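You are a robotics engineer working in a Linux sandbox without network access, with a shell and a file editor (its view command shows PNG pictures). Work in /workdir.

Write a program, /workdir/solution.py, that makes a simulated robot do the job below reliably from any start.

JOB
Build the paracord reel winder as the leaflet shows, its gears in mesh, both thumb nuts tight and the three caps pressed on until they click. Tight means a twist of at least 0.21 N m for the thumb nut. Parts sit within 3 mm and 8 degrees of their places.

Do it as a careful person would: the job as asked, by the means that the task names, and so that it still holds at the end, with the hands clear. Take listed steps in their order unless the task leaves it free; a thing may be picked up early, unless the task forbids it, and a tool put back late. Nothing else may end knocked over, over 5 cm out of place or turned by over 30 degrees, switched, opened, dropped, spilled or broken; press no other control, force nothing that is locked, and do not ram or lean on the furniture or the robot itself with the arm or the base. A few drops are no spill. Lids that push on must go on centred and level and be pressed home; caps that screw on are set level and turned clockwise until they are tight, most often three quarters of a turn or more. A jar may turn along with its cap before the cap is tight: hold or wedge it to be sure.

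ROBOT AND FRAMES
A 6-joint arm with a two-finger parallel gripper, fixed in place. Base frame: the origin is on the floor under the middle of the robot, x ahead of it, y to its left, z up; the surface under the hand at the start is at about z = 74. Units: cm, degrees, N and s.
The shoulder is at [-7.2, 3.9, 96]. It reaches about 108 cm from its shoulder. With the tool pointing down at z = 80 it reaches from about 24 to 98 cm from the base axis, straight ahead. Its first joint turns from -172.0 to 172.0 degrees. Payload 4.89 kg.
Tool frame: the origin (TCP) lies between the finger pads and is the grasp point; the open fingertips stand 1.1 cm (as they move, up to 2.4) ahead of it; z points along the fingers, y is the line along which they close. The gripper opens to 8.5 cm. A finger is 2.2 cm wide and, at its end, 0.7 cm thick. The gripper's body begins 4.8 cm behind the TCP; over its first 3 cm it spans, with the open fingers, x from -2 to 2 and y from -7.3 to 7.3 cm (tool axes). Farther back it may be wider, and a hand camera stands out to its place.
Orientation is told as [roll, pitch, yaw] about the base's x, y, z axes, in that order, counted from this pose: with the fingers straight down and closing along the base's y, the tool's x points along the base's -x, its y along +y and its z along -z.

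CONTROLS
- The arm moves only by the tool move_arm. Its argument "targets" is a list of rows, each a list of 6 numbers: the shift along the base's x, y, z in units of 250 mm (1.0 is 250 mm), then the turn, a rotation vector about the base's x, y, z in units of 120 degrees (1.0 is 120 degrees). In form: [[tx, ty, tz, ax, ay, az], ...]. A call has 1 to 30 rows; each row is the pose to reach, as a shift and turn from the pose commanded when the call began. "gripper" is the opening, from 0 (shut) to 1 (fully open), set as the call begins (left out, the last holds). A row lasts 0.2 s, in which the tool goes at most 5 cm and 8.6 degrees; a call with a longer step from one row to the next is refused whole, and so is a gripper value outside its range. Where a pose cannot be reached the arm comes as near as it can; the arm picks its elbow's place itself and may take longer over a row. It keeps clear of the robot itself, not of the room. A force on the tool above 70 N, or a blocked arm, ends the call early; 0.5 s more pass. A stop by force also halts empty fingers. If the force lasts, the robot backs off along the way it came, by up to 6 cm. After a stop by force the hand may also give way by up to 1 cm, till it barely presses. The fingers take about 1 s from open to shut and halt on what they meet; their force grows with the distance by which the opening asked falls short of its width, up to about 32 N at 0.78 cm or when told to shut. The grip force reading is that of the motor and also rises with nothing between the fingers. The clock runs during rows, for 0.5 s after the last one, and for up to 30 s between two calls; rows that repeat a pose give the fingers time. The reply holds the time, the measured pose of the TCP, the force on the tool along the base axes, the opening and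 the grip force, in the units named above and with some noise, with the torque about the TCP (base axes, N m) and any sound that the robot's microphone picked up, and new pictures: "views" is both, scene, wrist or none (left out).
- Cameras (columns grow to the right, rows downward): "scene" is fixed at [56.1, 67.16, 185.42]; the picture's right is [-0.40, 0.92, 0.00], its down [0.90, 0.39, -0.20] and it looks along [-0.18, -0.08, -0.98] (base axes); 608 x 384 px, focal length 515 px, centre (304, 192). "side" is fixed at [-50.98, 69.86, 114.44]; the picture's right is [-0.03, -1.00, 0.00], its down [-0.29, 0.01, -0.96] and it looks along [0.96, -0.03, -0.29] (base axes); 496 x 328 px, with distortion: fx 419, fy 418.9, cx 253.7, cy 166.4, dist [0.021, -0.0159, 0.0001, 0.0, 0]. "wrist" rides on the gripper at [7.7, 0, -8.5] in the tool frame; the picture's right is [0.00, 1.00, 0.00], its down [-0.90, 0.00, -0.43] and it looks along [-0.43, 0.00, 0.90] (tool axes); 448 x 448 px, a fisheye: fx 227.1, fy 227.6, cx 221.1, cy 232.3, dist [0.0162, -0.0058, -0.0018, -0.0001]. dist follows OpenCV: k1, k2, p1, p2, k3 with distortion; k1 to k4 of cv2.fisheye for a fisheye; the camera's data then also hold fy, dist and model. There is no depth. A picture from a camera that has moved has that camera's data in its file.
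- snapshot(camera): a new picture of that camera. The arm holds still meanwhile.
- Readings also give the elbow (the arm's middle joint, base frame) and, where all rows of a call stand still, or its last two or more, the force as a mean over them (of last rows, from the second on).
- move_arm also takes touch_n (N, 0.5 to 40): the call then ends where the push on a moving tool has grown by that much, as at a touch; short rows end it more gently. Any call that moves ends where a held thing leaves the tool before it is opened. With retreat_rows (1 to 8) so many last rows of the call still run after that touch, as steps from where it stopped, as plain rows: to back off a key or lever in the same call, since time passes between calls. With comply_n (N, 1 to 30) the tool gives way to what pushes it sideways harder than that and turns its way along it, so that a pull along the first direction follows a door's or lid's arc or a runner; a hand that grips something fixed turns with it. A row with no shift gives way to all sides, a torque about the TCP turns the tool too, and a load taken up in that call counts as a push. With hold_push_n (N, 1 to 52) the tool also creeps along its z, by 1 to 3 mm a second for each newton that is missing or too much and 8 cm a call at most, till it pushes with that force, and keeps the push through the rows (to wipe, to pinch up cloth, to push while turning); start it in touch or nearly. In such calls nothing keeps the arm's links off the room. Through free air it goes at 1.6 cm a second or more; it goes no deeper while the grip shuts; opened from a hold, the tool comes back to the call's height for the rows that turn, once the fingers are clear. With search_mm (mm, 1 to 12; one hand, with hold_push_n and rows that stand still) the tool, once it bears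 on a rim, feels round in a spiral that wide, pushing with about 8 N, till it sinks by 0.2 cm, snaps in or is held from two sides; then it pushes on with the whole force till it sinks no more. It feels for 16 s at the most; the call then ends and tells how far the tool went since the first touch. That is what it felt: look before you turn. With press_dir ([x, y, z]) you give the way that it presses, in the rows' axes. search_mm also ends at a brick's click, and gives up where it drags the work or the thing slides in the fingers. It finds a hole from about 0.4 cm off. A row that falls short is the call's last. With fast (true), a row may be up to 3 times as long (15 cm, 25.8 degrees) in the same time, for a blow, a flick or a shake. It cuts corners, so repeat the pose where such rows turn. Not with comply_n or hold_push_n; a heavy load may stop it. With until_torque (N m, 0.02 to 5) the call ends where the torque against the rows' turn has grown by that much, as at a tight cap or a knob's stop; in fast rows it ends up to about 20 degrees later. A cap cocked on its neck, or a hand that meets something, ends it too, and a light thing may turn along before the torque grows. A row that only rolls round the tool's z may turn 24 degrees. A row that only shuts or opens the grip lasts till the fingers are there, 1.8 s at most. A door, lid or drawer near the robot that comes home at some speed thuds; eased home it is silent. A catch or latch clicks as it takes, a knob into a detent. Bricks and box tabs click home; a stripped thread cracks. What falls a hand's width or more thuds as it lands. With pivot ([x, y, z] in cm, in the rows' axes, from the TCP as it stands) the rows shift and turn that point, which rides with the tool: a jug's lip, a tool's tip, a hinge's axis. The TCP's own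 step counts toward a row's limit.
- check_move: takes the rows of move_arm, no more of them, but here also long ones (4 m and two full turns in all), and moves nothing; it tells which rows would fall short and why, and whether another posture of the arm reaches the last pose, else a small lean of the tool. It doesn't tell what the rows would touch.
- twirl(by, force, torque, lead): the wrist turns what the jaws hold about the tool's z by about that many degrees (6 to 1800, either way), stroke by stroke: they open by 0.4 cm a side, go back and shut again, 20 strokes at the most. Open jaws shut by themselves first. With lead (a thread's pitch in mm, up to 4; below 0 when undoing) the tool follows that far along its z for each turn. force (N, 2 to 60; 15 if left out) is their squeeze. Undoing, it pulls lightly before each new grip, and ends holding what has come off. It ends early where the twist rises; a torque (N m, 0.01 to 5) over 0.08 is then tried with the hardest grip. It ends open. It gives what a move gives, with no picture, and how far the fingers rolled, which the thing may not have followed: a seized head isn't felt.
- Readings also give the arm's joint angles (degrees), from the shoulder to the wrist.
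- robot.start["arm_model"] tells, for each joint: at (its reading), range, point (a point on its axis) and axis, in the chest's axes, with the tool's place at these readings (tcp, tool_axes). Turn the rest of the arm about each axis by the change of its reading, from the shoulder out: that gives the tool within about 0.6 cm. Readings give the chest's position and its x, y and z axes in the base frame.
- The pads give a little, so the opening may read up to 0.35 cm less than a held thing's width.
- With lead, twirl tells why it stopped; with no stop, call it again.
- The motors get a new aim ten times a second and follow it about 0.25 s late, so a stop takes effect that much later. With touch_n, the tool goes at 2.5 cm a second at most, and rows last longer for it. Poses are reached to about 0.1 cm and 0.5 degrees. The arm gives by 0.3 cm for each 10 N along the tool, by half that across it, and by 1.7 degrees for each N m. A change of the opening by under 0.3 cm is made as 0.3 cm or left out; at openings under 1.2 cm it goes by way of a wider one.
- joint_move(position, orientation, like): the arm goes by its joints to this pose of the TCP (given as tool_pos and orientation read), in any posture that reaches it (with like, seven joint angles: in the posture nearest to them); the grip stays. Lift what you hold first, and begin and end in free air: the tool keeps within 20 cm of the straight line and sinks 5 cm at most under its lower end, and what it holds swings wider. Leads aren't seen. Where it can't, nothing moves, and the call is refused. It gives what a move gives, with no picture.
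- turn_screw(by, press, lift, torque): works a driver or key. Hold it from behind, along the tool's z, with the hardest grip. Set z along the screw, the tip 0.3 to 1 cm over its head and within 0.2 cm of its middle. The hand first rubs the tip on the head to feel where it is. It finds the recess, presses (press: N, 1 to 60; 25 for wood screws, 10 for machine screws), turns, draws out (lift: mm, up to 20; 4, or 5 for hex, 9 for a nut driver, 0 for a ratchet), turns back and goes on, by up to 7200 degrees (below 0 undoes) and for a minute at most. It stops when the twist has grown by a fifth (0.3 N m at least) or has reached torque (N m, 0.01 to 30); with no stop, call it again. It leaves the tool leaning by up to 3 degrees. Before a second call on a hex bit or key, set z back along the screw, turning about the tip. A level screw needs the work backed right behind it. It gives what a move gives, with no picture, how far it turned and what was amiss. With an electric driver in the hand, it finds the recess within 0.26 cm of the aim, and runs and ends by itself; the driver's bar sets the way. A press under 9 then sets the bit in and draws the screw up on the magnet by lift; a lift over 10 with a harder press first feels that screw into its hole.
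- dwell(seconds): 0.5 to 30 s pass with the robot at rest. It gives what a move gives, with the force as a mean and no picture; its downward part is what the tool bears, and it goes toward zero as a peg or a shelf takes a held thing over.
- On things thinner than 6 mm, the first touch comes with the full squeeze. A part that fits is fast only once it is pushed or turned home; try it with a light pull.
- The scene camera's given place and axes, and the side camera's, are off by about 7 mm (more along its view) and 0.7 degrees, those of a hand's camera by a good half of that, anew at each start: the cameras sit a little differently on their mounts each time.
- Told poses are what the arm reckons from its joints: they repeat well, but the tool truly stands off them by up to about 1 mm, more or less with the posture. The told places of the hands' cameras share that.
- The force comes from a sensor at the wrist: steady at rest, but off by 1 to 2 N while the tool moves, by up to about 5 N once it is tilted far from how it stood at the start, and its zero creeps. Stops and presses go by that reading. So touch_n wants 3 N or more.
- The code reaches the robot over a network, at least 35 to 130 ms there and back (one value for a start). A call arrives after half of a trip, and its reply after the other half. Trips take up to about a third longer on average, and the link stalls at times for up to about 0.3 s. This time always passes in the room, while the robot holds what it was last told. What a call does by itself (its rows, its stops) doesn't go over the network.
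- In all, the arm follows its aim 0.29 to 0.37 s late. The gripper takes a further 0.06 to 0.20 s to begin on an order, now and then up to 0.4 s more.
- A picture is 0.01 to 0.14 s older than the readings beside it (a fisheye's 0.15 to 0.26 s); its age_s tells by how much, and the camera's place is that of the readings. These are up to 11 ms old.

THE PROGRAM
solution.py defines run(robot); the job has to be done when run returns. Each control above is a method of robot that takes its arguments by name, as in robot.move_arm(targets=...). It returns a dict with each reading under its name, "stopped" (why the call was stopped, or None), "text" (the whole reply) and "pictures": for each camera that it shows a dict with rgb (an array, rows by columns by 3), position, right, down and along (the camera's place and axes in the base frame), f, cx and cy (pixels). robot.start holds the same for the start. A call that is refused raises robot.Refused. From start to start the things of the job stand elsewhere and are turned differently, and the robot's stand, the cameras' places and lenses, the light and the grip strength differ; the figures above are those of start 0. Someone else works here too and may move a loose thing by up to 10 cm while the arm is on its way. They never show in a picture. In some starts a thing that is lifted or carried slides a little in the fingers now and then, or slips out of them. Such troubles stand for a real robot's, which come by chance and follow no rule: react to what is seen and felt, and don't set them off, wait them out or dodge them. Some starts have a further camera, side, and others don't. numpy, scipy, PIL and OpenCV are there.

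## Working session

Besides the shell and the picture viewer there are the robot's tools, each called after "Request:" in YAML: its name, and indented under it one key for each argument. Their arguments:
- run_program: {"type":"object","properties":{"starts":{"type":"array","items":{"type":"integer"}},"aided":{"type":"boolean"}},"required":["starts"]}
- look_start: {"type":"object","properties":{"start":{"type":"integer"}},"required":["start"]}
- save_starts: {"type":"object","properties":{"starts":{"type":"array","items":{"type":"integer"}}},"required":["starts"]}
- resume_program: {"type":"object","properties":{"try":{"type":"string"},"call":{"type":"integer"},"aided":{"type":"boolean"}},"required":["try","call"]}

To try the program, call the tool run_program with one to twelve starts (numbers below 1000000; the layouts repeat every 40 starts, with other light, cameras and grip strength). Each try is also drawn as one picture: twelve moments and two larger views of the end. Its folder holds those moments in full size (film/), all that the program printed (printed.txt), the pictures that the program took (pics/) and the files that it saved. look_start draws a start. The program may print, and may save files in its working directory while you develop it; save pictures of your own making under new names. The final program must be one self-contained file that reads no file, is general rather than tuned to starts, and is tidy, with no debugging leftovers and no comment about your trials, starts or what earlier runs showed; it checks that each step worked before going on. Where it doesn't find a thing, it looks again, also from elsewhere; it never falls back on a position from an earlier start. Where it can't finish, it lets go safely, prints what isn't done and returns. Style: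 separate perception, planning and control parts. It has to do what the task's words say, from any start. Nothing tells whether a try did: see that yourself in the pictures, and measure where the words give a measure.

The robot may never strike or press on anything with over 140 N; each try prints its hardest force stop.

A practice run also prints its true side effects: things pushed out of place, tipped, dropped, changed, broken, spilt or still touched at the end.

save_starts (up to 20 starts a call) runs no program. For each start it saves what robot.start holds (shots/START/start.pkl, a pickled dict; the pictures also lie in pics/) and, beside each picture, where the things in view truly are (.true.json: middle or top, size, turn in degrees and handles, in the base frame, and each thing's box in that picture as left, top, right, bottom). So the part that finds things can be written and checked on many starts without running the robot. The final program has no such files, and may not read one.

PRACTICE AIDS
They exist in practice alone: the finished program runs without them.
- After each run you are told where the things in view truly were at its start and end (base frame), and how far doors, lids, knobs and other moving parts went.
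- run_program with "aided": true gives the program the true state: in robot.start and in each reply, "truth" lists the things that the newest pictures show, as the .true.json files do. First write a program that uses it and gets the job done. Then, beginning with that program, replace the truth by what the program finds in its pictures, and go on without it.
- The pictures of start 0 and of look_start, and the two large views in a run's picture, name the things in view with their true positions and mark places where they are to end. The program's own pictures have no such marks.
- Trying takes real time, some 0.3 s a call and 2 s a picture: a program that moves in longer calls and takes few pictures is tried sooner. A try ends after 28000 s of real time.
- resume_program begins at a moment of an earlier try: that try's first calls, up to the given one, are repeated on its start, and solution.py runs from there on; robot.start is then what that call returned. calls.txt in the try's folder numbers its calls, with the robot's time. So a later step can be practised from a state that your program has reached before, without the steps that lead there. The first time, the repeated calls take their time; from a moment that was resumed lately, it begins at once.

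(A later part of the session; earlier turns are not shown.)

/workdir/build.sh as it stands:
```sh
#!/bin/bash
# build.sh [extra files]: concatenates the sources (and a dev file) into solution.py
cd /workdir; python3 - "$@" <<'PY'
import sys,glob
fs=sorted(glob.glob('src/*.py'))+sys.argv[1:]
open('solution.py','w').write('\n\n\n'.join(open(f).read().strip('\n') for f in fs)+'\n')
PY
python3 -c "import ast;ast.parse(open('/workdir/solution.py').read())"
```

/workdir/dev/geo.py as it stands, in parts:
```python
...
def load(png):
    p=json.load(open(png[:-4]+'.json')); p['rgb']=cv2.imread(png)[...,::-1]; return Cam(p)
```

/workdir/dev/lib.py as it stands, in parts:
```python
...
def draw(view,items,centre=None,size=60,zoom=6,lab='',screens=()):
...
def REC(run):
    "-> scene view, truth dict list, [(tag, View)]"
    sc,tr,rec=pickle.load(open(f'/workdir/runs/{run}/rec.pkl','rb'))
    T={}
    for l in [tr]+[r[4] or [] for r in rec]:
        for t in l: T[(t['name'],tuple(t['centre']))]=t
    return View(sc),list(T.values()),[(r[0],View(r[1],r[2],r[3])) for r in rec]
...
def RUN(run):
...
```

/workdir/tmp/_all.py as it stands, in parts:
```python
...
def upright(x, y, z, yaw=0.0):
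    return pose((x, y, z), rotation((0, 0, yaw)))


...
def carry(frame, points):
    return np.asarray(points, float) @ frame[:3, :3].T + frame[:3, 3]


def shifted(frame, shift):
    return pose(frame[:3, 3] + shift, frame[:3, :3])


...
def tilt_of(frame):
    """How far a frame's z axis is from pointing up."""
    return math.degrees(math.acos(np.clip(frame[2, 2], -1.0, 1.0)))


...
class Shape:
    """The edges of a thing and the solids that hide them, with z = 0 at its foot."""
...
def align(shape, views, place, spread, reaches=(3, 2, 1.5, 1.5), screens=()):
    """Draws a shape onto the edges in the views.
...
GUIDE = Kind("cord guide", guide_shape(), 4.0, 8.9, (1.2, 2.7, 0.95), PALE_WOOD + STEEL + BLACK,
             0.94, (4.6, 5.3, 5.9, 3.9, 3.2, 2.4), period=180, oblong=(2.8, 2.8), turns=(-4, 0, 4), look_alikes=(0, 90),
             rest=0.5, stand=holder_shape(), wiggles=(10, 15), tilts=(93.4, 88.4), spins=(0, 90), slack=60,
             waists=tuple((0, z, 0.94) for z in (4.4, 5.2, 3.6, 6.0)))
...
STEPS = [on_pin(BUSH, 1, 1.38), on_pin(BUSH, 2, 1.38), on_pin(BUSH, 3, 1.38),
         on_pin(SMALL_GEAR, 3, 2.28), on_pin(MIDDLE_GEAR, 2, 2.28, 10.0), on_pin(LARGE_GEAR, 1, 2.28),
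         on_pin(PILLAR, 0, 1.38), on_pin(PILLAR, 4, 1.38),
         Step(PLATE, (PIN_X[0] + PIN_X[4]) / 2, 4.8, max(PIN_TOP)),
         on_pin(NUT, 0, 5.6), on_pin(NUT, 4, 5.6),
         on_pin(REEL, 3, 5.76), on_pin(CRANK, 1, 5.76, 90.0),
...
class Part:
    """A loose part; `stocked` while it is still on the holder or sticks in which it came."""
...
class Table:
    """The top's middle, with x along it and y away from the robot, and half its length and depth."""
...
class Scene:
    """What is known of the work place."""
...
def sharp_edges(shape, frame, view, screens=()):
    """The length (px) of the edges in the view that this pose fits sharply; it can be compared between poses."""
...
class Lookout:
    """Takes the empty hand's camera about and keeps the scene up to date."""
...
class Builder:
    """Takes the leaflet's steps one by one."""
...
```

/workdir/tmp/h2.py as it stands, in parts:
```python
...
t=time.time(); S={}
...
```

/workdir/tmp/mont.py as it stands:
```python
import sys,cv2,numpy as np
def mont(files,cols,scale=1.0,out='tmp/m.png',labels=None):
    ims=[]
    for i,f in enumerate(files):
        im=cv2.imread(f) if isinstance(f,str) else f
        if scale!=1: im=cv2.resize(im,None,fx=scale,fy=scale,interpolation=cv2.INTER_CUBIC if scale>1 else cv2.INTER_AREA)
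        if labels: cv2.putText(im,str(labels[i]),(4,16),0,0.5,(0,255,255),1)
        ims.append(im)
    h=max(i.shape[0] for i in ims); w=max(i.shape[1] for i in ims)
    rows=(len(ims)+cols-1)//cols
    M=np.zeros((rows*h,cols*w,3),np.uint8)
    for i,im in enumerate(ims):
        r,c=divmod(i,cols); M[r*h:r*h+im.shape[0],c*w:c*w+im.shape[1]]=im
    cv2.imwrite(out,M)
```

```bash
cd /workdir && cat src/00_head.py src/10_geometry.py src/15_gripper.py src/20_camera.py; cat tmp/c2.py
```

```text
"""Builds the paracord reel winder as its leaflet shows.

Perception finds the table, the leaflet, the base and the loose parts by fitting their edges and
colours to the pictures.  Planning picks grasps and paths that the arm reaches without touching
anything.  Control moves the arm and feels each part home.  The job ties them together.
"""

import contextlib
import copy
import functools
import itertools
import math
from dataclasses import dataclass

import cv2
import numpy as np
from scipy.spatial.transform import Rotation
# ----------------------------------------------------------------------------------------------
# Geometry helpers.  Lengths are in cm, angles in degrees, poses are 4x4 matrices.
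# ----------------------------------------------------------------------------------------------

UP = np.array([0.0, 0.0, 1.0])
TOOL_DOWN = np.diag([-1.0, 1.0, -1.0])


def rotation(vector):
    return Rotation.from_rotvec(vector, degrees=True).as_matrix()


def rotation_vector(matrix):
    return Rotation.from_matrix(matrix).as_rotvec(degrees=True)


def pose(position=(0, 0, 0), axes=None):
    result = np.eye(4)
    result[:3, 3] = position
    if axes is not None:
        result[:3, :3] = axes
    return result


def upright(x, y, z, yaw=0.0):
    return pose((x, y, z), rotation((0, 0, yaw)))


def tool_axes(yaw, lean=0.0):
    """Fingers down, pointing `lean` degrees towards the heading `yaw`; the camera is behind."""
    return rotation((0, 0, yaw)) @ rotation((0, -lean, 0)) @ TOOL_DOWN


def inverse(frame):
    return pose(-frame[:3, 3] @ frame[:3, :3], frame[:3, :3].T)


def carry(frame, points):
    return np.asarray(points, float) @ frame[:3, :3].T + frame[:3, 3]


def shifted(frame, shift):
    return pose(frame[:3, 3] + shift, frame[:3, :3])


def turned(frame, vector, about=None):
    about = frame[:3, 3] if about is None else np.asarray(about, float)
    turn = rotation(vector)
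    return pose(about + turn @ (frame[:3, 3] - about), turn @ frame[:3, :3])


def slide(frame, values, about=None):
    """The frame moved over the table by (x, y, yaw)."""
    return shifted(turned(frame, (0.0, 0.0, values[2]), about), (values[0], values[1], 0.0))


def yaw_of(frame):
    """Heading of a frame, read from its y axis (which a lean of the tool leaves level)."""
    return math.degrees(math.atan2(-frame[0, 1], frame[1, 1]))


def lean_of(tool):
    """The lean of a tool pose, as tool_axes counts it."""
    return math.degrees(math.atan2(tool[:3, 2] @ heading(yaw_of(tool)), -tool[2, 2]))


def tilt_of(frame):
    """How far a frame's z axis is from pointing up."""
    return math.degrees(math.acos(np.clip(frame[2, 2], -1.0, 1.0)))


def heading(yaw):
    return np.array([math.cos(math.radians(yaw)), math.sin(math.radians(yaw)), 0.0])


def bearing(vector):
    return math.degrees(math.atan2(vector[1], vector[0]))


def wrap(angle, period=360.0):
    return (angle + period / 2) % period - period / 2


def gap(a, b):
    """Distance between two points, seen from above."""
    return math.hypot(a[0] - b[0], a[1] - b[1])
# ----------------------------------------------------------------------------------------------
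# The robot
# ----------------------------------------------------------------------------------------------

FULL_OPENING = 8.5
FINGER_HALF_WIDTH = 1.1
FISHEYE_RADIUS = 236
CAMERA_IN_TOOL = np.array([7.7, 0.0, -8.5])
SHOULDER = np.array([6.0, 0.0, 96.0])
MAST, MAST_RADIUS = np.array([-8.0, -16.6]), 4.7     # the post on the robot's stand
UPPER_ARM, FOREARM, WRIST_ASIDE, WRIST_LINK, TOOL_LENGTH = 42.5, 39.2, 13.4, 10.0, 24.2


def finger_reach(opening):
    """How far the fingertips stand ahead of the TCP at this opening."""
    return -3.3 + math.sqrt(5.715 ** 2 - (opening / 2 - 0.6) ** 2)


def gripper_blocks(opening):
    """What the gripper hides from its camera, as blocks (low corner, high corner) in the tool frame."""
    tip, half = finger_reach(opening), opening / 2
    blocks = [((-2.0, -4.5, -7.8), (2.0, 4.5, -4.8)), ((-3.8, -4.5, -14.0), (3.8, 4.5, -7.8))]
    for inner, outer, width, back, front in ((half, half + 0.8, FINGER_HALF_WIDTH, tip - 3.8, tip),
                                             (half + 0.7, half + 1.5, 0.8, tip - 3.8, tip - 1.0),
                                             (half / 2 + 0.45, half / 2 + 5.1, 1.9, -9.0, tip - 3.9)):
        blocks.append(((-width, inner, back), (width, outer, front)))
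        blocks.append(((-width, -outer, back), (width, -inner, front)))
    return [(np.array(low), np.array(high)) for low, high in blocks]


def box_skin(low, high, spacing):
    """Points all over the surface of a box."""
    ticks = [np.linspace(a, b, 2 + int((b - a) / spacing)) for a, b in zip(low, high)]
    block = np.stack(np.meshgrid(*ticks), -1).reshape(-1, 3)
    return block[np.any((block == low) | (block == high), 1)]


@functools.cache
def gripper_points(opening):
    """Points all over the hand, with its camera and connector, in the tool frame."""
    tip, half = finger_reach(opening), opening / 2
    swing = 0.58 - math.asin((half - 0.6) / 5.715)
    knuckle, heel = (3.06 + 3.17 * math.cos(swing), -8.35 + 3.17 * math.sin(swing)), (half + 2.55, tip - 5.1)
    finger = [box_skin((-FINGER_HALF_WIDTH, half, tip - 3.8), (FINGER_HALF_WIDTH, half + 0.75, tip), 0.4),
              box_skin((-0.8, half + 0.75, tip - 4.0), (0.8, half + 1.45, tip - 1.1), 0.5)]
    for start, end, width in (((half + 1.0, tip - 4.2), heel, 1.1), (heel, knuckle, 1.4), (knuckle, (3.06, -8.35), 1.0),
                              ((half + 0.75, tip - 4.45), (1.32, -7.75), 1.95)):
        way = np.subtract(end, start)
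        bar = box_skin((-width, -0.55, -0.55), (width, np.linalg.norm(way) + 0.55, 0.55), 0.7)
        finger.append(carry(pose((0, *start), rotation((bearing(way), 0, 0))), bar))
    finger = np.vstack(finger)
    boxes = (((-2.0, -4.0, -7.8), (2.0, 4.0, -4.8)), ((-3.8, -4.2, -14.0), (3.8, 4.2, -7.8)),
             ((3.5, -2.2, -13.0), (10.5, 2.2, -7.2)), ((-6.3, -3.0, -13.0), (-3.5, 3.0, -7.7)))
    return np.vstack([finger, finger * (1, -1, 1)] + [box_skin(low, high, 0.85) for low, high in boxes])
# ----------------------------------------------------------------------------------------------
# Perception: cameras and the fitting of edge models to pictures
# ----------------------------------------------------------------------------------------------


def sample(image, pixels):
    """Bilinear look-up of an image at an array of (column, row) places."""
    flat = np.asarray(pixels, np.float32).reshape(-1, 2)
    padded = np.zeros((-(-len(flat) // 1024) * 1024, 2), np.float32)
    padded[:len(flat)] = flat
    values = cv2.remap(image, padded.reshape(-1, 1024, 2), None, cv2.INTER_LINEAR,
                       borderMode=cv2.BORDER_REPLICATE)
    return values.reshape(len(padded), -1)[:len(flat)].reshape(pixels.shape[:-1] + image.shape[2:])


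class View:
    """One picture with its camera; for the hand camera also the tool's pose and opening.

    Colours are kept as log(red / green), log(green / blue) and log(brightness).
    """

    def __init__(self, picture, tool=None, opening=0.0, mount=np.zeros(6)):
        self.rgb = np.ascontiguousarray(picture["rgb"])
        self.tone = 100.0 * (self.rgb.astype(np.float32) / 255.0 + 0.02) ** 0.7
        red, green, blue = cv2.split(cv2.GaussianBlur(self.rgb.astype(np.float32), (0, 0), 0.8) + 4.0)
        self.colour = np.log(cv2.merge([red / green, green / blue, (red + green + blue) / 3]))
        left, _, right = np.linalg.svd([picture["right"], picture["down"], picture["along"]])
        self.told = pose(picture["position"], (left @ right).T)
        self.focal = np.array([picture["f"], picture.get("fy", picture["f"])])
        self.centre = np.array([picture["cx"], picture["cy"]])
        self.fisheye = picture.get("model") == "fisheye"
        self.dist = np.array(picture.get("dist", np.zeros(5)), float)
        self.tool, self.opening = tool, opening
        self.slopes, self.wood = {}, None
        self.heed = np.ones(self.rgb.shape[:2], np.float32)
        self.remount(mount)

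    def remount(self, mount):
        """Corrects the told place by a shift and a turn in the camera's own axes."""
        self.frame = self.told @ pose(mount[:3], rotation(mount[3:]))

    @property
    def eye(self):
        return self.frame[:3, 3]

    def _stretch(self, square):
        """The lens' radial scale at this squared angle (fisheye) or squared radius."""
        k = self.dist if self.fisheye else (*self.dist[:2], self.dist[4], 0.0)
        return 1 + square * (k[0] + square * (k[1] + square * (k[2] + square * k[3])))

    def project(self, points):
        local = (points - self.eye) @ self.frame[:3, :3]
        radius = np.maximum(np.hypot(local[..., 0], local[..., 1]), 1e-9)
        if self.fisheye:
            off_axis = np.arctan2(radius, local[..., 2])
            stretch = self._stretch(np.minimum(off_axis, 1.3) ** 2)
        else:
            off_axis = radius / np.maximum(local[..., 2], 1e-3)
            stretch = self._stretch(np.minimum(off_axis, 1.0) ** 2)
        return local[..., :2] * (off_axis * stretch / radius)[..., None] * self.focal + self.centre

    def rays(self, pixels):
        flat = (np.asarray(pixels, float) - self.centre) / self.focal
        seen = np.maximum(np.hypot(flat[..., 0], flat[..., 1]), 1e-9)
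        off_axis = seen
        for _ in range(5):
            off_axis = seen / self._stretch(off_axis ** 2)
        angle = off_axis if self.fisheye else np.arctan(off_axis)
        local = np.concatenate([flat * (np.sin(angle) / seen)[..., None], np.cos(angle)[..., None]], -1)
        return local @ self.frame[:3, :3].T

    def on_level(self, pixels, z):
        rays = self.rays(pixels)
        return self.eye + rays * ((z - self.eye[2]) / np.minimum(rays[..., 2], -1e-3))[..., None]

    def shows(self, points, screens=()):
        """Which points lie in the picture, neither behind the gripper nor behind a (shape, pose)."""
        pixels = self.project(points)
        inside = np.all((pixels > 4) & (pixels < np.array(self.rgb.shape[1::-1]) - 5), -1)
        if self.tool is not None:
            inside &= np.linalg.norm(pixels - self.centre, axis=-1) < FISHEYE_RADIUS - 4
            gripper = Shape()
            gripper.blocks = gripper_blocks(self.opening)
            screens = [(gripper, self.tool), *screens]
        for screen, place in screens:
            back = inverse(place)
            inside[inside] = ~screen.hides(carry(back, self.eye), carry(back, points[inside]), 0.1)
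        return inside

    def ignoring(self, points):
        """A copy of this view in which the edges at these points count for nothing."""
        view = copy.copy(self)
        view.slopes, view.heed = {}, self.heed.copy()
        for pixel in np.round(self.project(points)).astype(int).tolist():
            cv2.circle(view.heed, pixel, 3, 0, -1)
        return view

    def edge_strength(self, pixels, normals, blur=0.7):
        """How sharply the colour changes across the given normals, from 0 to 1."""
        if blur not in self.slopes:
            smooth = cv2.GaussianBlur(self.tone, (0, 0), blur)
            self.slopes[blur] = [self.heed[..., None] * cv2.Sobel(smooth, cv2.CV_32F, *order, scale=1 / 8)
                                 for order in ((1, 0), (0, 1))]
        by_column, by_row = (sample(slope, pixels) for slope in self.slopes[blur])
        nx, ny = normals[..., :1].astype(np.float32), normals[..., 1:].astype(np.float32)
        across = np.linalg.norm(by_column * nx + by_row * ny, axis=-1)
        along = np.linalg.norm(by_row * nx - by_column * ny, axis=-1)
        strength = np.maximum(across - along, 0.0)
        return strength / (strength + 2.5)

    def nearest_edges(self, pixels, normals, reach):
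        """Offset (px) along each normal to the best edge within reach, and how clear that edge is, from 0 to 1."""
        steps = np.arange(-reach - 1.0, reach + 1.01, 0.5)
        tangents = normals[:, ::-1] * (1, -1)
        line = pixels[:, None] + steps[:, None] * normals[:, None]
        profile = sum(sample(self.tone, line + side * tangents[:, None]) for side in (-0.7, 0, 0.7)) / 3
        slope = np.linalg.norm(profile[:, 3:] - profile[:, :-3], axis=-1) / 1.5
        places = (steps[3:] + steps[:-3]) / 2
        before, here, after = slope[:, :-2], slope[:, 1:-1], slope[:, 2:]
        peaks = (here >= before) & (here > after)
        merit = peaks * np.sqrt(here) * np.exp(-(places[1:-1] / reach) ** 2)
        pick = np.arange(len(pixels)), merit.argmax(1)
        bend = np.minimum(before[pick] - 2 * here[pick] + after[pick], -1e-6)
        offset = places[1:-1][pick[1]] + np.clip(0.25 * (before[pick] - after[pick]) / bend, -0.25, 0.25)
        return offset, np.clip((here[pick] - 0.8) / 3.0, 0.0, 1.0) * peaks[pick] * sample(self.heed, pixels)


def behind_block(eye, points, low, high):
    """Which points are hidden from the eye by an axis-parallel block."""
    enter, leave = 0.0, 1.0
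    for axis in range(3):
        way = points[..., axis] - eye[axis] + 1e-9
        first, second = (low[axis] - eye[axis]) / way, (high[axis] - eye[axis]) / way
        enter, leave = np.maximum(enter, np.minimum(first, second)), np.minimum(leave, np.maximum(first, second))
    return enter < leave


def behind_drum(eye, points, x, y, radius, bottom, top):
    """Which points are hidden from the eye by an upright cylinder."""
    way, start = points - eye, eye[:2] - (x, y)
    a = np.maximum(way[..., 0] ** 2 + way[..., 1] ** 2, 1e-12)
    b = way[..., :2] @ start
    root = b * b - a * (start @ start - radius ** 2)
    half = np.sqrt(np.maximum(root, 0.0))
    rise = np.where(np.abs(way[..., 2]) < 1e-9, 1e-9, way[..., 2])
    first, second = (bottom - eye[2]) / rise, (top - eye[2]) / rise
    enter = np.maximum(np.maximum((-b - half) / a, np.minimum(first, second)), 0.0)
    leave = np.minimum(np.minimum((-b + half) / a, np.maximum(first, second)), 1.0)
    return (root > 0) & (enter < leave)


class Shape:
    """The edges of a thing and the solids that hide them, with z = 0 at its foot."""

    def __init__(self, spacing=0.12):
        self.spacing = spacing
        self.edges = np.zeros((0, 7))    # point, tangent, weight
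        self.drums, self.blocks = [], []
        self.clear = []                  # blocks that take up room but hide nothing

    def __add__(self, other):
        both = Shape(self.spacing)
        both.edges = np.vstack([self.edges, other.edges])
        both.drums, both.blocks, both.clear = self.drums + other.drums, self.blocks + other.blocks, self.clear + other.clear
        return both

    def add(self, points, tangents, weight):
        self.edges = np.vstack([self.edges, np.column_stack([points, tangents, np.full(len(points), weight)])])
        return self

    def ring(self, radius, z, x=0.0, y=0.0, weight=1.0):
        count = max(12, int(2 * math.pi * radius / self.spacing))
        angle = np.arange(count) * 2 * math.pi / count
        cos, sin, zero = np.cos(angle), np.sin(angle), np.zeros(count)
        return self.add(np.c_[x + radius * cos, y + radius * sin, zero + z], np.c_[-sin, cos, zero], weight)

    def line(self, start, end, weight=1.0):
        way = np.subtract(end, start)
        length = np.linalg.norm(way)
        count = max(1, int(length / self.spacing))
        points = start + (np.arange(count)[:, None] + 1) / (count + 1) * way
        return self.add(points, np.tile(way / length, (count, 1)), weight)

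    def frame(self, x0, x1, y0, y1, z, weight=1.0):
        corners = [(x0, y0, z), (x1, y0, z), (x1, y1, z), (x0, y1, z)]
        for index in range(4):
            self.line(corners[index - 1], corners[index], weight)
        return self

    def drum(self, radius, bottom, top, x=0.0, y=0.0, weight=1.0):
        """A solid upright cylinder; its two sides count as edges with this weight."""
        self.drums.append((x, y, radius, bottom, top, weight))
        return self

    def block(self, x0, x1, y0, y1, bottom, top):
        self.blocks.append((np.array([x0, y0, bottom]), np.array([x1, y1, top])))
        return self

    def posts(self, x, y, bottom, top, weight=1.0):
        """The four upright edges of a block round the z axis."""
        for corner in itertools.product((-x, x), (-y, y)):
            self.line((*corner, bottom), (*corner, top), weight)
        return self

    def solids(self):
        """The corners of each solid."""
        circle = np.array([heading(angle) for angle in range(0, 360, 20)])
        drums = [np.vstack([circle * radius + (x, y, z) for z in (bottom, top)])
                 for x, y, radius, bottom, top, _ in self.drums]
        return drums + [np.array(list(itertools.product(*zip(low, high)))) for low, high in self.blocks + self.clear]

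    def skin(self):
        """Points all over the sides of the solids."""
        rings = [radius * heading(angle) + (x, y, z) for x, y, radius, bottom, top, _ in self.drums
                 for z in np.linspace(bottom, top, 2 + int((top - bottom) / 0.7)) for angle in range(0, 360, 20)]
        return np.vstack(rings + [box_skin(low, high, 0.7) for low, high in self.blocks + self.clear])

    def hides(self, eye, points, grow):
        hidden = np.zeros(points.shape[:-1], bool)
        for x, y, radius, bottom, top, _ in self.drums:
            hidden |= behind_drum(eye, points, x, y, radius + grow, bottom - grow, top + grow)
        for low, high in self.blocks:
            hidden |= behind_block(eye, points, low - grow, high + grow)
        return hidden

    def contains(self, points, grow):
        inside = [(np.hypot(*(points[:, :2] - (x, y)).T) < radius + grow) & (points[:, 2] > bottom - grow) & (points[:, 2] < top + grow)
                  for x, y, radius, bottom, top, _ in self.drums]
        inside += [np.all((points > low - grow) & (points < high + grow), 1) for low, high in self.blocks + self.clear]
        return np.any(inside, 0)

    def lies_over(self, frame, points, grow):
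        """Which points lie in or under the thing in this pose."""
        back = inverse(frame)
        sky, points = 1e5 * back[:3, 2], carry(back, points)
        under = [behind_block(sky, points, low - grow, high + grow) for low, high in self.clear]
        return np.any([self.hides(sky, points, grow), *under], 0)

    def visible(self, eye):
        """The edges seen from this point of the thing's own frame."""
        sides = Shape(self.spacing)
        for x, y, radius, bottom, top, weight in self.drums:
            distance = gap(eye, (x, y))
            if weight and distance > radius + 0.25 * max(eye[2] - top, bottom - eye[2], 0.0):
                for sign in (-1, 1):
                    angle = bearing(eye[:2] - (x, y)) + sign * math.degrees(math.acos(radius / distance))
                    foot = np.array([x, y, bottom]) + radius * heading(angle)
                    sides.line(foot, foot + (top - bottom) * UP, weight)
        edges = np.vstack([self.edges, sides.edges])
        return edges[~self.hides(eye, edges[:, :3], -0.02)]


def edges_in_view(shape, frame, view, screens=()):
    """The shape's edges that this view shows; screens are (shape, pose) pairs that may hide them."""
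    edges = shape.visible(carry(inverse(frame), view.eye))
    return edges[view.shows(carry(frame, edges[:, :3]), screens)]


def outline(edges, frame, view):
    """Pixels and unit normals of these edges in the view."""
    pixels = view.project(carry(frame, edges[:, :3]))
    along = view.project(carry(frame, edges[:, :3] + 0.01 * edges[:, 3:6])) - pixels
    along /= np.maximum(np.linalg.norm(along, axis=1, keepdims=True), 1e-9)
    return pixels, along[:, ::-1] * (1, -1)


def align(shape, views, place, spread, reaches=(3, 2, 1.5, 1.5), screens=()):
    """Draws a shape onto the edges in the views.

    place(values, view) gives the shape's pose (and may move the view's camera); the values start
    at zero and are expected within `spread`.  Returns them with the share of edges that were found.
    """
    spread = np.asarray(spread, float)
    values, support = np.zeros(len(spread)), 0.0
    for reach in reaches:
        rows, misses, weights, total = [], [], [], 0.0
        for view in views:
            frame = place(values, view)
            edges = edges_in_view(shape, frame, view, screens)
            if len(edges) < 6:
                continue
            pixels, normals = outline(edges, frame, view)
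            offset, clearness = view.nearest_edges(pixels, normals, reach)
            moved = [view.project(carry(place(values + step, view), edges[:, :3]))
                     for step in 1e-3 * np.eye(len(values))]
            rows.append(np.einsum("kij,ij->ik", np.array(moved) - pixels, normals) * 1e3)
            misses.append(offset)
            weights.append(edges[:, 6] * clearness)
            total += edges[:, 6].sum()
        if not rows:
            return values, 0.0
        rows, misses, weights = np.vstack(rows), np.concatenate(misses), np.concatenate(weights)
        step = np.zeros(len(values))
        for scale in (1.0, 0.6, 0.35, 0.3):
            trust = weights / (1 + ((misses - rows @ step) / (scale * reach)) ** 2)
            step = np.linalg.solve(rows.T @ (rows * trust[:, None]) + np.diag(1 / spread ** 2),
                                   rows.T @ (misses * trust) - values / spread ** 2)
        values = values + step
        support = float(weights[np.abs(misses - rows @ step) < 0.8].sum() / total)
    return values, support
exec(open('/workdir/dev/lib.py').read())
CASES=[('033_start52',SMALL_GEAR),('033_start64',SMALL_GEAR),('033_start2',PLATE),('033_start43',PILLAR),('033_start11',BUSH),('033_start6',CRANK),('027_start3',BUSH)]
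def case(run,kind):
    R=RUN(run); sc=R[-1][2]
    step=[s for s in STEPS if s not in sc.built][0]
    parts=[p for p in sc.loose if p.kind is kind]
    p=min(parts,key=lambda p:gap(p.middle,sc.base[:3,3]))
    for q in sc.loose:
        if tilt_of(q.frame)>1: q.stocked=False
    p.stocked=False
    return R,sc,step,p
if __name__=='__main__':
  ims=[]
  for run,kind in CASES:
    R,sc,step,p=case(run,kind)
    f=inverse(sc.base)@p.frame
    print(run,kind.name,carry(inverse(sc.base),p.middle),'tilt %.0f axis %.0f'%(tilt_of(f),bearing(f[:3,2])),'leaflet',carry(inverse(sc.leaflet),p.middle)[:2])
    v=min([x[1] for x in R[-8:]],key=lambda v:gap(v.eye,p.middle))
    ims.append(draw(v,[(kind.shape,p.frame)],p.middle,130,1.4,run))
  R=RUN('033_start70'); c=np.array([33.2,54.7,75.7]); v=min([x[1] for x in R[-60:]],key=lambda v:np.linalg.norm(v.eye-c)); ims.append(draw(v,[],c,65,2.8,'70'))
  R=RUN('033_start7'); c=np.array([47.8,71.5,80.3]); v=min([x[1] for x in R[-60:]],key=lambda v:np.linalg.norm(v.eye-c)); ims.append(draw(v,[],c,65,2.8,'7'))
  cv2.imwrite('/workdir/tmp/v1.png',np.vstack([np.hstack(ims[i:i+3]) for i in (0,3,6)]))
```

```bash
cd /workdir && cat dev/lib.py && cat > dev/mkresume.py <<'EOF'
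# mkresume.py RUN CALL NDONE : writes tmp/resume.py, which restores the scene of that moment
import sys,pickle,base64,glob
run,call,ndone=sys.argv[1],int(sys.argv[2]),int(sys.argv[3])
R=pickle.load(open(glob.glob('/workdir/runs/'+run)[0]+'/rec.pkl','rb'))
r=[x for x in R if x['n']>call][0]
st={k:r[k] for k in('table','leaflet','base','loose','built','rests','mount')}
print(r['n'],r['caller'],[k for k,_ in r['loose']],len(r['built']))
open('/workdir/tmp/resume.py','w').write('''
import base64
_st=pickle.loads(base64.b64decode(%r))
def _lookout_init(s,arm):
    s.arm=arm; s.scene=sc=Scene(Table(*_st['table'])); sc.leaflet=_st['leaflet']; sc.base=_st['base']; arm.mount=_st['mount']
    K={s.kind.name:s.kind for s in STEPS}
    sc.loose=[Part(K[k],f,tilt_of(f)<1) for k,f in _st['loose']]
    sc.built={STEPS[i]:f for i,f in _st['built']}
    for d,b,f in _st['rests']:
        sh=Shape(); sh.drums,sh.blocks=d,b; sc.stands.append((sh,f))
Lookout.__init__=_lookout_init
Builder.get_ready=lambda s:None
_complete=Builder.complete
def _c(s,step):
    if STEPS.index(step)<%d: s.done.append(step)
    else: _complete(s,step)
Builder.complete=_c
'''%(base64.b64encode(pickle.dumps(st)).decode(),ndone))
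EOF
python3 dev/mkresume.py 035_start136 411 16 && ./build.sh dev/dbg.py tmp/resume.py && sed -n 410,414p runs/035_start136/calls.txt | cut -c1-150
```

```text
import glob,json,pickle,sys,os
sys.path.insert(0,'/workdir/tmp')
from mont import mont
_src=''.join(open(f).read()+'\n\n' for f in sorted(glob.glob('/workdir/src/*.py')))
open('/workdir/tmp/_all.py','w').write(_src)
exec(compile(_src,'/workdir/tmp/_all.py','exec'))
np.set_printoptions(precision=3,suppress=True,linewidth=160)
CAM_IN_TOOL=pose([7.687,0,-8.4],np.array([[0,1,0],[-0.9028,0,-0.4301],[-0.4301,0,0.9028]]).T)
def V(png,mount=np.zeros(6),opening=8.5):
    p=json.load(open(png[:-4]+'.json')); p['rgb']=cv2.imread(png)[...,::-1]
    v=View(p,None,opening,mount)
    if 'wrist' in png: v.tool=v.told@inverse(CAM_IN_TOOL)
    return v
def draw(view,items,centre=None,size=60,zoom=6,lab='',screens=()):
    c=view.project(np.array(centre,float)) if centre is not None else view.centre
    x0,y0=c[0]-size,c[1]-size
    M=np.array([[zoom,0,-x0*zoom],[0,zoom,-y0*zoom]])
    im=cv2.warpAffine(np.ascontiguousarray(view.rgb[...,::-1]),M,(int(2*size*zoom),)*2,flags=cv2.INTER_CUBIC)
    im=(255*(im/255.)**0.7).astype(np.uint8)
    for shape,fr in items:
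        e=edges_in_view(shape,fr,view,screens)
        if len(e)==0: continue
        for p in view.project(carry(fr,e[:,:3])):
            cv2.circle(im,(int((p[0]-x0)*zoom*4),int((p[1]-y0)*zoom*4)),4,(0,255,0),-1,cv2.LINE_AA,2)
    cv2.putText(im,lab,(4,14),0,0.45,(0,255,255))
    return im
def REC(run):
    "-> scene view, truth dict list, [(tag, View)]"
    sc,tr,rec=pickle.load(open(f'/workdir/runs/{run}/rec.pkl','rb'))
    T={}
    for l in [tr]+[r[4] or [] for r in rec]:
        for t in l: T[(t['name'],tuple(t['centre']))]=t
    return View(sc),list(T.values()),[(r[0],View(r[1],r[2],r[3])) for r in rec]
def SITE(run):
    "calibrated survey: table, leaflet, base, views, truth"
    sc,T,vs=REC(run); W=[v for _,v in vs]; f=f'/workdir/runs/{run}/site.pkl'
    if not os.path.exists(f):
        table=find_table([sc],sc.on_level(sc.centre,74)); L=find_leaflet(W[:2],table); scr=[(leaflet_shape(),leaflet_sheet(L))]
        m,B,_=calibrate(W[10:],find_base(W[:10],table,scr))
        for v in W: v.remount(m)
        table=refine_table(table,W[:10]); pickle.dump((table.frame,table.half,L,B,m),open(f,'wb'))
    fr,h,L,B,m=pickle.load(open(f,'rb'))
    for v in W: v.remount(m)
    return Table(fr,h),L,B,W,T
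NAMES={'shaft bush':BUSH,'large gear':LARGE_GEAR,'middle gear':MIDDLE_GEAR,'small gear':SMALL_GEAR,'pillar':PILLAR,'bridge plate':PLATE,'crank':CRANK,'winder reel':REEL,'cord guide':GUIDE,'shaft cap':CAP,'thumb nut':NUT,'winder base':BASE}
def true_part(t):
    k=NAMES[t['name']]; fr=upright(*t['centre'][:2],74+k.rest,t['yaw'])
    return Part(k,fr@upright(1.53,0,0) if k is CRANK else fr,True)
KN={k.name:k for k in SEARCH_ORDER}
def RUN(run):
    "-> list of (record, View, Scene) of a job run"
    out=[]
    for r in pickle.load(open(f'/workdir/runs/{run}/rec.pkl','rb')):
        sc=Scene(Table(*r['table'])); sc.leaflet=r['leaflet']; sc.base=r['base']; sc.loose=[Part(KN[n],f) for n,f in r['loose']]; sc.built={STEPS[i]:f for i,f in r['built']}
        for p in sc.loose: p.stocked=not p.fallen and abs(p.frame[2,3]-74-p.kind.rest)<0.25
        for d,b,f in r.get('rests',()): s=Shape(); s.drums=d; s.blocks=b; sc.stands.append((s,f))
        out.append((r,View(r['pic'],r['tool'],r['opening'],r['mount']),sc))
    return out
def TRUTH(run):
    "true parts at the start, from the aided records (first sighting of each)"
    T=[]
    for r in pickle.load(open(f'/workdir/runs/{run}/rec.pkl','rb')):
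        if r['caller']!='look_at': break
        for t in r['truth'] or []:
            if t['name'] in NAMES and not any(u['name']==t['name'] and gap(u['centre'],t['centre'])<1 for u in T): T.append(t)
    return [true_part(t) for t in T]
def SURVEY(run):
    "-> calibrated survey views, empty scene, parts found in the run"
    R=RUN(run); n=next(i for i,(r,_,_) in enumerate(R) if r['loose']); W=[v for _,v,_ in R[:n]]
    for v in W: v.remount(R[n][0]['mount'])
    sc=R[n][2]; found=sc.loose; sc.loose=[]; return W,sc,found
413 aim_at ['cord guide'] 16
410 1092.3 s move_arm
411 1094.5 s move_arm
412 1097.3 s move_arm
413 1101.4 s move_arm
414 1102.7 s move_arm
```

Request:
resume_program:
  try: "035_start136"
  call: 411
  aided: true

```text
start 136: the program ran to its end; ended at 1249 s after 78 calls; force stops 0; side effects: none; picture: runs/036_start136/film.png
truly, at the start (base frame, cm): winder base middle [48.1, 58.7, 79.4], turned -41.0 degrees; shaft bush middle [16.3, 63.5, 74.4], turned 108.0 degrees; large gear middle [32.9, 55.7, 76.3], turned -172.0 degrees; shaft bush middle [33.6, 88.2, 74.4], turned -41.0 degrees; middle gear middle [24.9, 73.3, 75.2], turned -152.0 degrees; shaft bush middle [27.6, 62.0, 74.4], turned 142.0 degrees; small gear middle [6.5, 75.4, 76.3], turned 79.0 degrees; pillar middle [19.8, 82.5, 75.7], turned -80.0 degrees; pillar middle [40.7, 90.0, 75.7], turned -64.0 degrees; bridge plate middle [31.0, 43.2, 75.6], turned -39.0 degrees; crank middle [44.4, 48.7, 76.0], turned -53.0 degrees; winder reel middle [54.6, 36.2, 76.0], turned -33.0 degrees; cord guide middle [77.3, 39.0, 78.9], turned -68.0 degrees; shaft cap middle [44.5, 31.3, 74.7], turned -11.0 degrees; shaft cap middle [79.1, 51.2, 74.7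], turned -40.0 degrees; shaft cap middle [43.8, 40.3, 74.7], turned 57.0 degrees
truly, at the end (base frame, cm): winder base middle [48.1, 58.7, 79.4], turned -40.0 degrees; shaft bush middle [46.8, 59.8, 75.8], turned 107.0 degrees; large gear middle [42.5, 63.5, 78.6], turned -130.0 degrees; shaft bush middle [50.3, 56.8, 75.8], turned -32.0 degrees; middle gear middle [46.9, 59.7, 77.5], turned -151.0 degrees; shaft bush middle [42.5, 63.5, 75.8], turned 144.0 degrees; small gear middle [50.4, 56.8, 78.6], turned 50.0 degrees; pillar middle [38.2, 67.1, 77.1], turned -80.0 degrees; pillar middle [55.3, 52.6, 77.1], turned -34.0 degrees; bridge plate middle [46.7, 59.8, 79.2], turned -40.0 degrees; crank middle [41.4, 62.3, 81.8], turned 50.0 degrees; winder reel middle [50.4, 56.7, 81.8], turned -40.0 degrees; cord guide middle [58.3, 50.0, 78.8], turned 143.0 degrees; shaft cap middle [46.9, 59.7, 80.7], turned -11.0 degrees; shaft cap middle [50.3, 56.8, 84.7], turned -30.0 degrees; shaft cap middle [42.5, 63.5, 82.1], turned 57.0 degrees
grip 30.1 done 17 sim 1249 real 122 calls 78 peck; peck; peck; peck; peck; peck; peck; peck; peck; peck; peck; peck; peck; peck; peck; peck; peck; peck
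```

```bash
cd /workdir && grep -v "peck  ->" runs/036_start136/log.txt | cut -c1-170 | head -50; python3 - <<'EOF'
import pickle
R=pickle.load(open('/workdir/runs/036_start136/rec.pkl','rb'))
for r in R:
    print(r['n'],r['caller'],[t for t in r['truth'] or [] if 'guide' in t['name']])
EOF
```

```text
   plan_move  -> (cord guide[46.85 33.81 74.89]/6.5/t93,G[c8.2 lean-50 yaw7 o2.9],R[c6.4 [58.26 49.9  74.46]/139.5],True)  
   aim_at  -> True t1102 #2 F0.0 w2.96  
    truth-held [0.14 0.07 0.03] -75 [1.6, 1.9, 8.9] 93
   fit_held  -> [ 1.92 -0.02  4.83]/0.2/t136  
   take  -> None t1110 #6 F-0.3 w0.96  foot[ 15.3  -19.58   2.87] 
    truth-held [-0.03 -0.07  0.14] 12 [1.6, 1.9, 8.9] 0
   fit_held  -> [ 2.12 -0.02  4.64]/0.2/t136  
   refit_base  -> [48.1  58.64 74.04]/-40.5  
   hover  -> [58.31 49.92 74.46]/139.5 t1122 #9 F0.0 w0.96  foot[13.47 -0.02  2.85] 
   sink (1.40,5.00,0.08) -> False t1126 #11 F1.2 w0.96 S foot[13.46  0.01  1.56] 
   sink (1.34,5.00,0.08) -> False t1130 #14 F0.8 w0.96 S foot[13.43  0.05  1.35] 
   sink (1.36,5.00,0.08) -> False t1135 #17 F1.1 w0.96 S foot[13.24 -0.03  1.27] 
   sink (1.37,5.00,0.08) -> False t1140 #20 F1.4 w0.96 S foot[13.57 -0.01  1.42] 
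   sink (1.37,5.00,0.08) -> False t1145 #23 F1.3 w0.96 S foot[13.18 -0.01  1.43] 
   sink (1.34,5.00,0.08) -> False t1149 #26 F1.3 w0.96 S foot[13.73 -0.01  1.42] 
   sink (1.35,5.00,0.08) -> False t1154 #29 F0.9 w0.96 S foot[13.43 -0.04  1.33] 
   sink (1.40,5.00,0.08) -> False t1159 #32 F1.0 w0.96 S foot[13.33 -0.23  1.41] 
   sink (1.35,5.00,0.08) -> False t1163 #35 F1.4 w0.96 S foot[13.52 -0.13  1.44] 
   sink (1.35,5.00,0.08) -> False t1168 #38 F1.3 w0.96 S foot[13.19 -0.16  1.33] 
   sink (1.36,5.00,0.08) -> False t1173 #41 F1.4 w0.96 S foot[13.72 -0.19  1.32] 
   sink (1.40,5.00,0.08) -> False t1178 #44 F1.2 w0.96 S foot[13.42  0.17  1.33] 
   sink (1.39,5.00,0.08) -> False t1183 #47 F1.1 w0.96 S foot[13.32  0.17  1.32] 
   sink (1.39,5.00,0.08) -> False t1188 #50 F1.6 w0.96 S foot[13.52  0.12  1.34] 
   sink (1.37,5.00,0.08) -> False t1193 #53 F1.3 w0.96 S foot[13.22  0.15  1.24] 
   sink (1.32,5.00,0.08) -> False t1197 #56 F1.3 w0.96 S foot[13.69  0.15  1.45] 
   sink (1.36,5.00,0.08) -> False t1202 #59 F1.3 w0.96 S foot[12.98  0.02  1.33] 
   sink (1.38,5.00,0.08) -> False t1207 #62 F1.4 w0.96 S foot[13.9   0.01  1.33] 
   sink (1.36,5.00,0.08) -> False t1212 #65 F1.1 w0.96 S foot[13.43 -0.01  1.34] 
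   wiggle ([58.31 49.91 75.38],10) -> None t1219 #66 F5.4 w0.96  foot[13.42  0.    1.32] 
   sink (1.05,5.00,0.08) -> False t1221 #67 F1.5 w0.96 S foot[13.44  0.02  1.33] 
   wiggle ([58.33 49.92 75.36],15) -> None t1227 #68 F5.4 w0.99  foot[13.42  0.02  0.35] 
   sink (0.08,5.00,0.08) -> True t1229 #69 F7.8 w0.99  foot[13.42  0.03  0.35] 
   lower  -> None t1229 #69 F7.8 w0.99  foot[13.42  0.03  0.35] (95s)
   sink (2.54,8.00,0.15) -> False t1244 #75 F1.4 w0.00 S 
   touch  -> -0.10 t1244 #75 F1.4 w0.00 S 
   seat_guide  -> None t1245 #76 F-0.3 w0.00  
   complete (cord guide@13.4) -> None t1245 #76 F-0.3 w0.00  (121s)
   withdraw  -> None t1249 #78 F0.0 w8.50  
2 aim_at [{'name': 'cord guide', 'centre': [51.2, 34.3, 74.6], 'size': [1.6, 1.9, 8.9], 'yaw': 121.0, 'tilt': 93, 'foot_top_z': [73.5, 75.8]}]
5 take [{'name': 'cord guide', 'centre': [51.2, 34.4, 74.6], 'size': [1.6, 1.9, 8.9], 'yaw': 112.0, 'tilt': 93, 'foot_top_z': [73.4, 75.8]}]
8 hover [{'name': 'cord guide', 'centre': [58.3, 50.0, 81.2], 'size': [1.6, 1.9, 8.9], 'yaw': 151.0, 'tilt': 0, 'foot_top_z': [76.7, 85.6]}]
78 look_at [{'name': 'cord guide', 'centre': [58.3, 50.0, 78.8], 'size': [1.6, 1.9, 8.9], 'yaw': 143.0, 'tilt': 0, 'foot_top_z': [74.4, 83.3]}]
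```

```bash
cd /workdir && cat > tmp/g1.py <<'EOF'
exec(open('/workdir/dev/lib.py').read())
ims=[]
for run in ['036_start136','035_start96','035_start136','035_start176','035_start216','035_start120','035_start121','035_start122','035_start123']:
    for r,v,sc in RUN(run):
        if r['part']=='cord guide' and r['caller'] in('take','hover'):
            held=r['held']; out=[]
            for spin in range(-40,41,5):
                fr=v.tool@held@upright(0,0,0,spin)
                vals,_=align(GUIDE.shape,[v],lambda x,_:shifted(fr,x[:3]),(0.15,0.15,0.1),(4,2.5,1.5))
                out.append(sharp_edges(GUIDE.shape,shifted(fr,vals),v))
            print(run,r['n'],r['caller'],'t%.0f'%tilt_of(held),np.round(out).astype(int),'best',-40+5*int(np.argmax(out)))
            if r['caller']=='hover' and len(ims)<8: ims.append(draw(v,[(GUIDE.shape,v.tool@held)],carry(v.tool@held,(0,0,6)),90,2.0,run))
cv2.imwrite('/workdir/tmp/v1.png',np.vstack([np.hstack(ims[i:i+4]) for i in (0,4)]))
EOF
OMP_NUM_THREADS=1 python3 tmp/g1.py
```

```text
036_start136 5 take t136 [29 29 30 33 34 35 36 37 38 38 37 35 35 37 35 32 31] best 5
036_start136 8 hover t136 [28 27 28 28 28 27 29 31 32 33 32 32 31 28 26 24 26] best 5
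035_start96 380 take t160 [39 37 34 34 29 25 33 35 41 43 40 35 35 30 30 30 30] best 5
035_start96 417 take t136 [22 28 30 31 32 29 27 24 23 26 28 27 27 29 29 25 23] best -20
035_start96 420 hover t136 [25 27 31 33 33 33 34 34 34 34 32 31 31 30 27 25 26] best -10
035_start136 380 take t160 [30 29 32 27 24 23 26 25 29 32 27 25 25 23 23 21 19] best -30
035_start136 416 take t136 [31 28 31 31 31 27 27 25 26 26 28 31 28 26 29 31 32] best 40
035_start136 419 hover t136 [29 31 30 30 29 30 31 33 33 35 34 35 33 33 33 31 29] best 5
035_start136 503 take t146 [20 23 24 23 23 25 25 27 28 29 29 28 26 28 28 27 27] best 5
035_start136 505 hover t146 [25 24 22 27 30 32 32 33 33 35 32 30 27 26 26 27 29] best 5
035_start136 588 take t147 [22 21 21 22 23 25 26 26 25 24 24 23 23 22 22 22 24] best -10
035_start136 590 hover t147 [29 35 38 40 38 36 35 35 35 35 34 35 34 34 35 37 38] best -25
035_start176 381 take t160 [30 32 31 27 24 18 21 24 25 32 25 24 24 22 21 22 20] best -35
035_start176 417 take t122 [40 45 44 43 44 46 41 44 43 42 47 47 43 46 42 40 40] best 15
035_start176 419 hover t122 [24 26 34 36 27 31 36 37 26 38 44 29 34 25 24 30 33] best 10
035_start176 502 take t122 [28 32 31 31 38 30 30 45 35 36 33 37 34 28 31 31 27] best -5
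035_start176 504 hover t122 [19 22 21 21 25 29 35 37 30 28 28 26 24 22 21 23 23] best -5
035_start216 380 take t160 [41 33 35 34 29 23 28 29 31 37 30 28 29 29 28 27 27] best -40
035_start216 416 take t87 [32 31 30 29 30 31 32 34 34 32 33 32 30 28 28 26 23] best 0
035_start216 437 take t146 [35 35 33 32 31 33 35 36 35 33 32 33 33 32 31 31 31] best -5
035_start216 440 hover t146 [21 29 32 34 33 32 32 32 30 31 30 29 29 28 26 26 28] best -25
035_start120 393 take t140 [33 32 30 30 30 32 33 34 33 33 33 32 32 31 31 30 31] best -5
035_start120 396 hover t140 [34 36 36 40 39 40 43 45 46 46 41 42 42 39 37 31 31] best 0
035_start121 389 take t160 [30 31 23 27 28 29 26 28 31 29 28 30 27 27 29 28 26] best 0
035_start121 391 hover t160 [42 46 40 42 41 41 36 41 44 44 41 43 39 39 40 39 41] best -35
035_start122 384 take t180 [27 31 26 29 28 25 24 26 29 26 28 31 26 28 26 24 22] best 15
035_start122 386 hover t180 [27 30 25 24 28 28 21 27 30 28 31 30 25 28 28 25 23] best 10
035_start123 430 take t180 [16 15 18 19 22 24 17 18 17 17 18 19 20 17 18 19 15] best -15
035_start123 432 hover t180 [17 18 19 18 19 23 20 24 18 18 20 17 17 20 20 18 15] best -5
```

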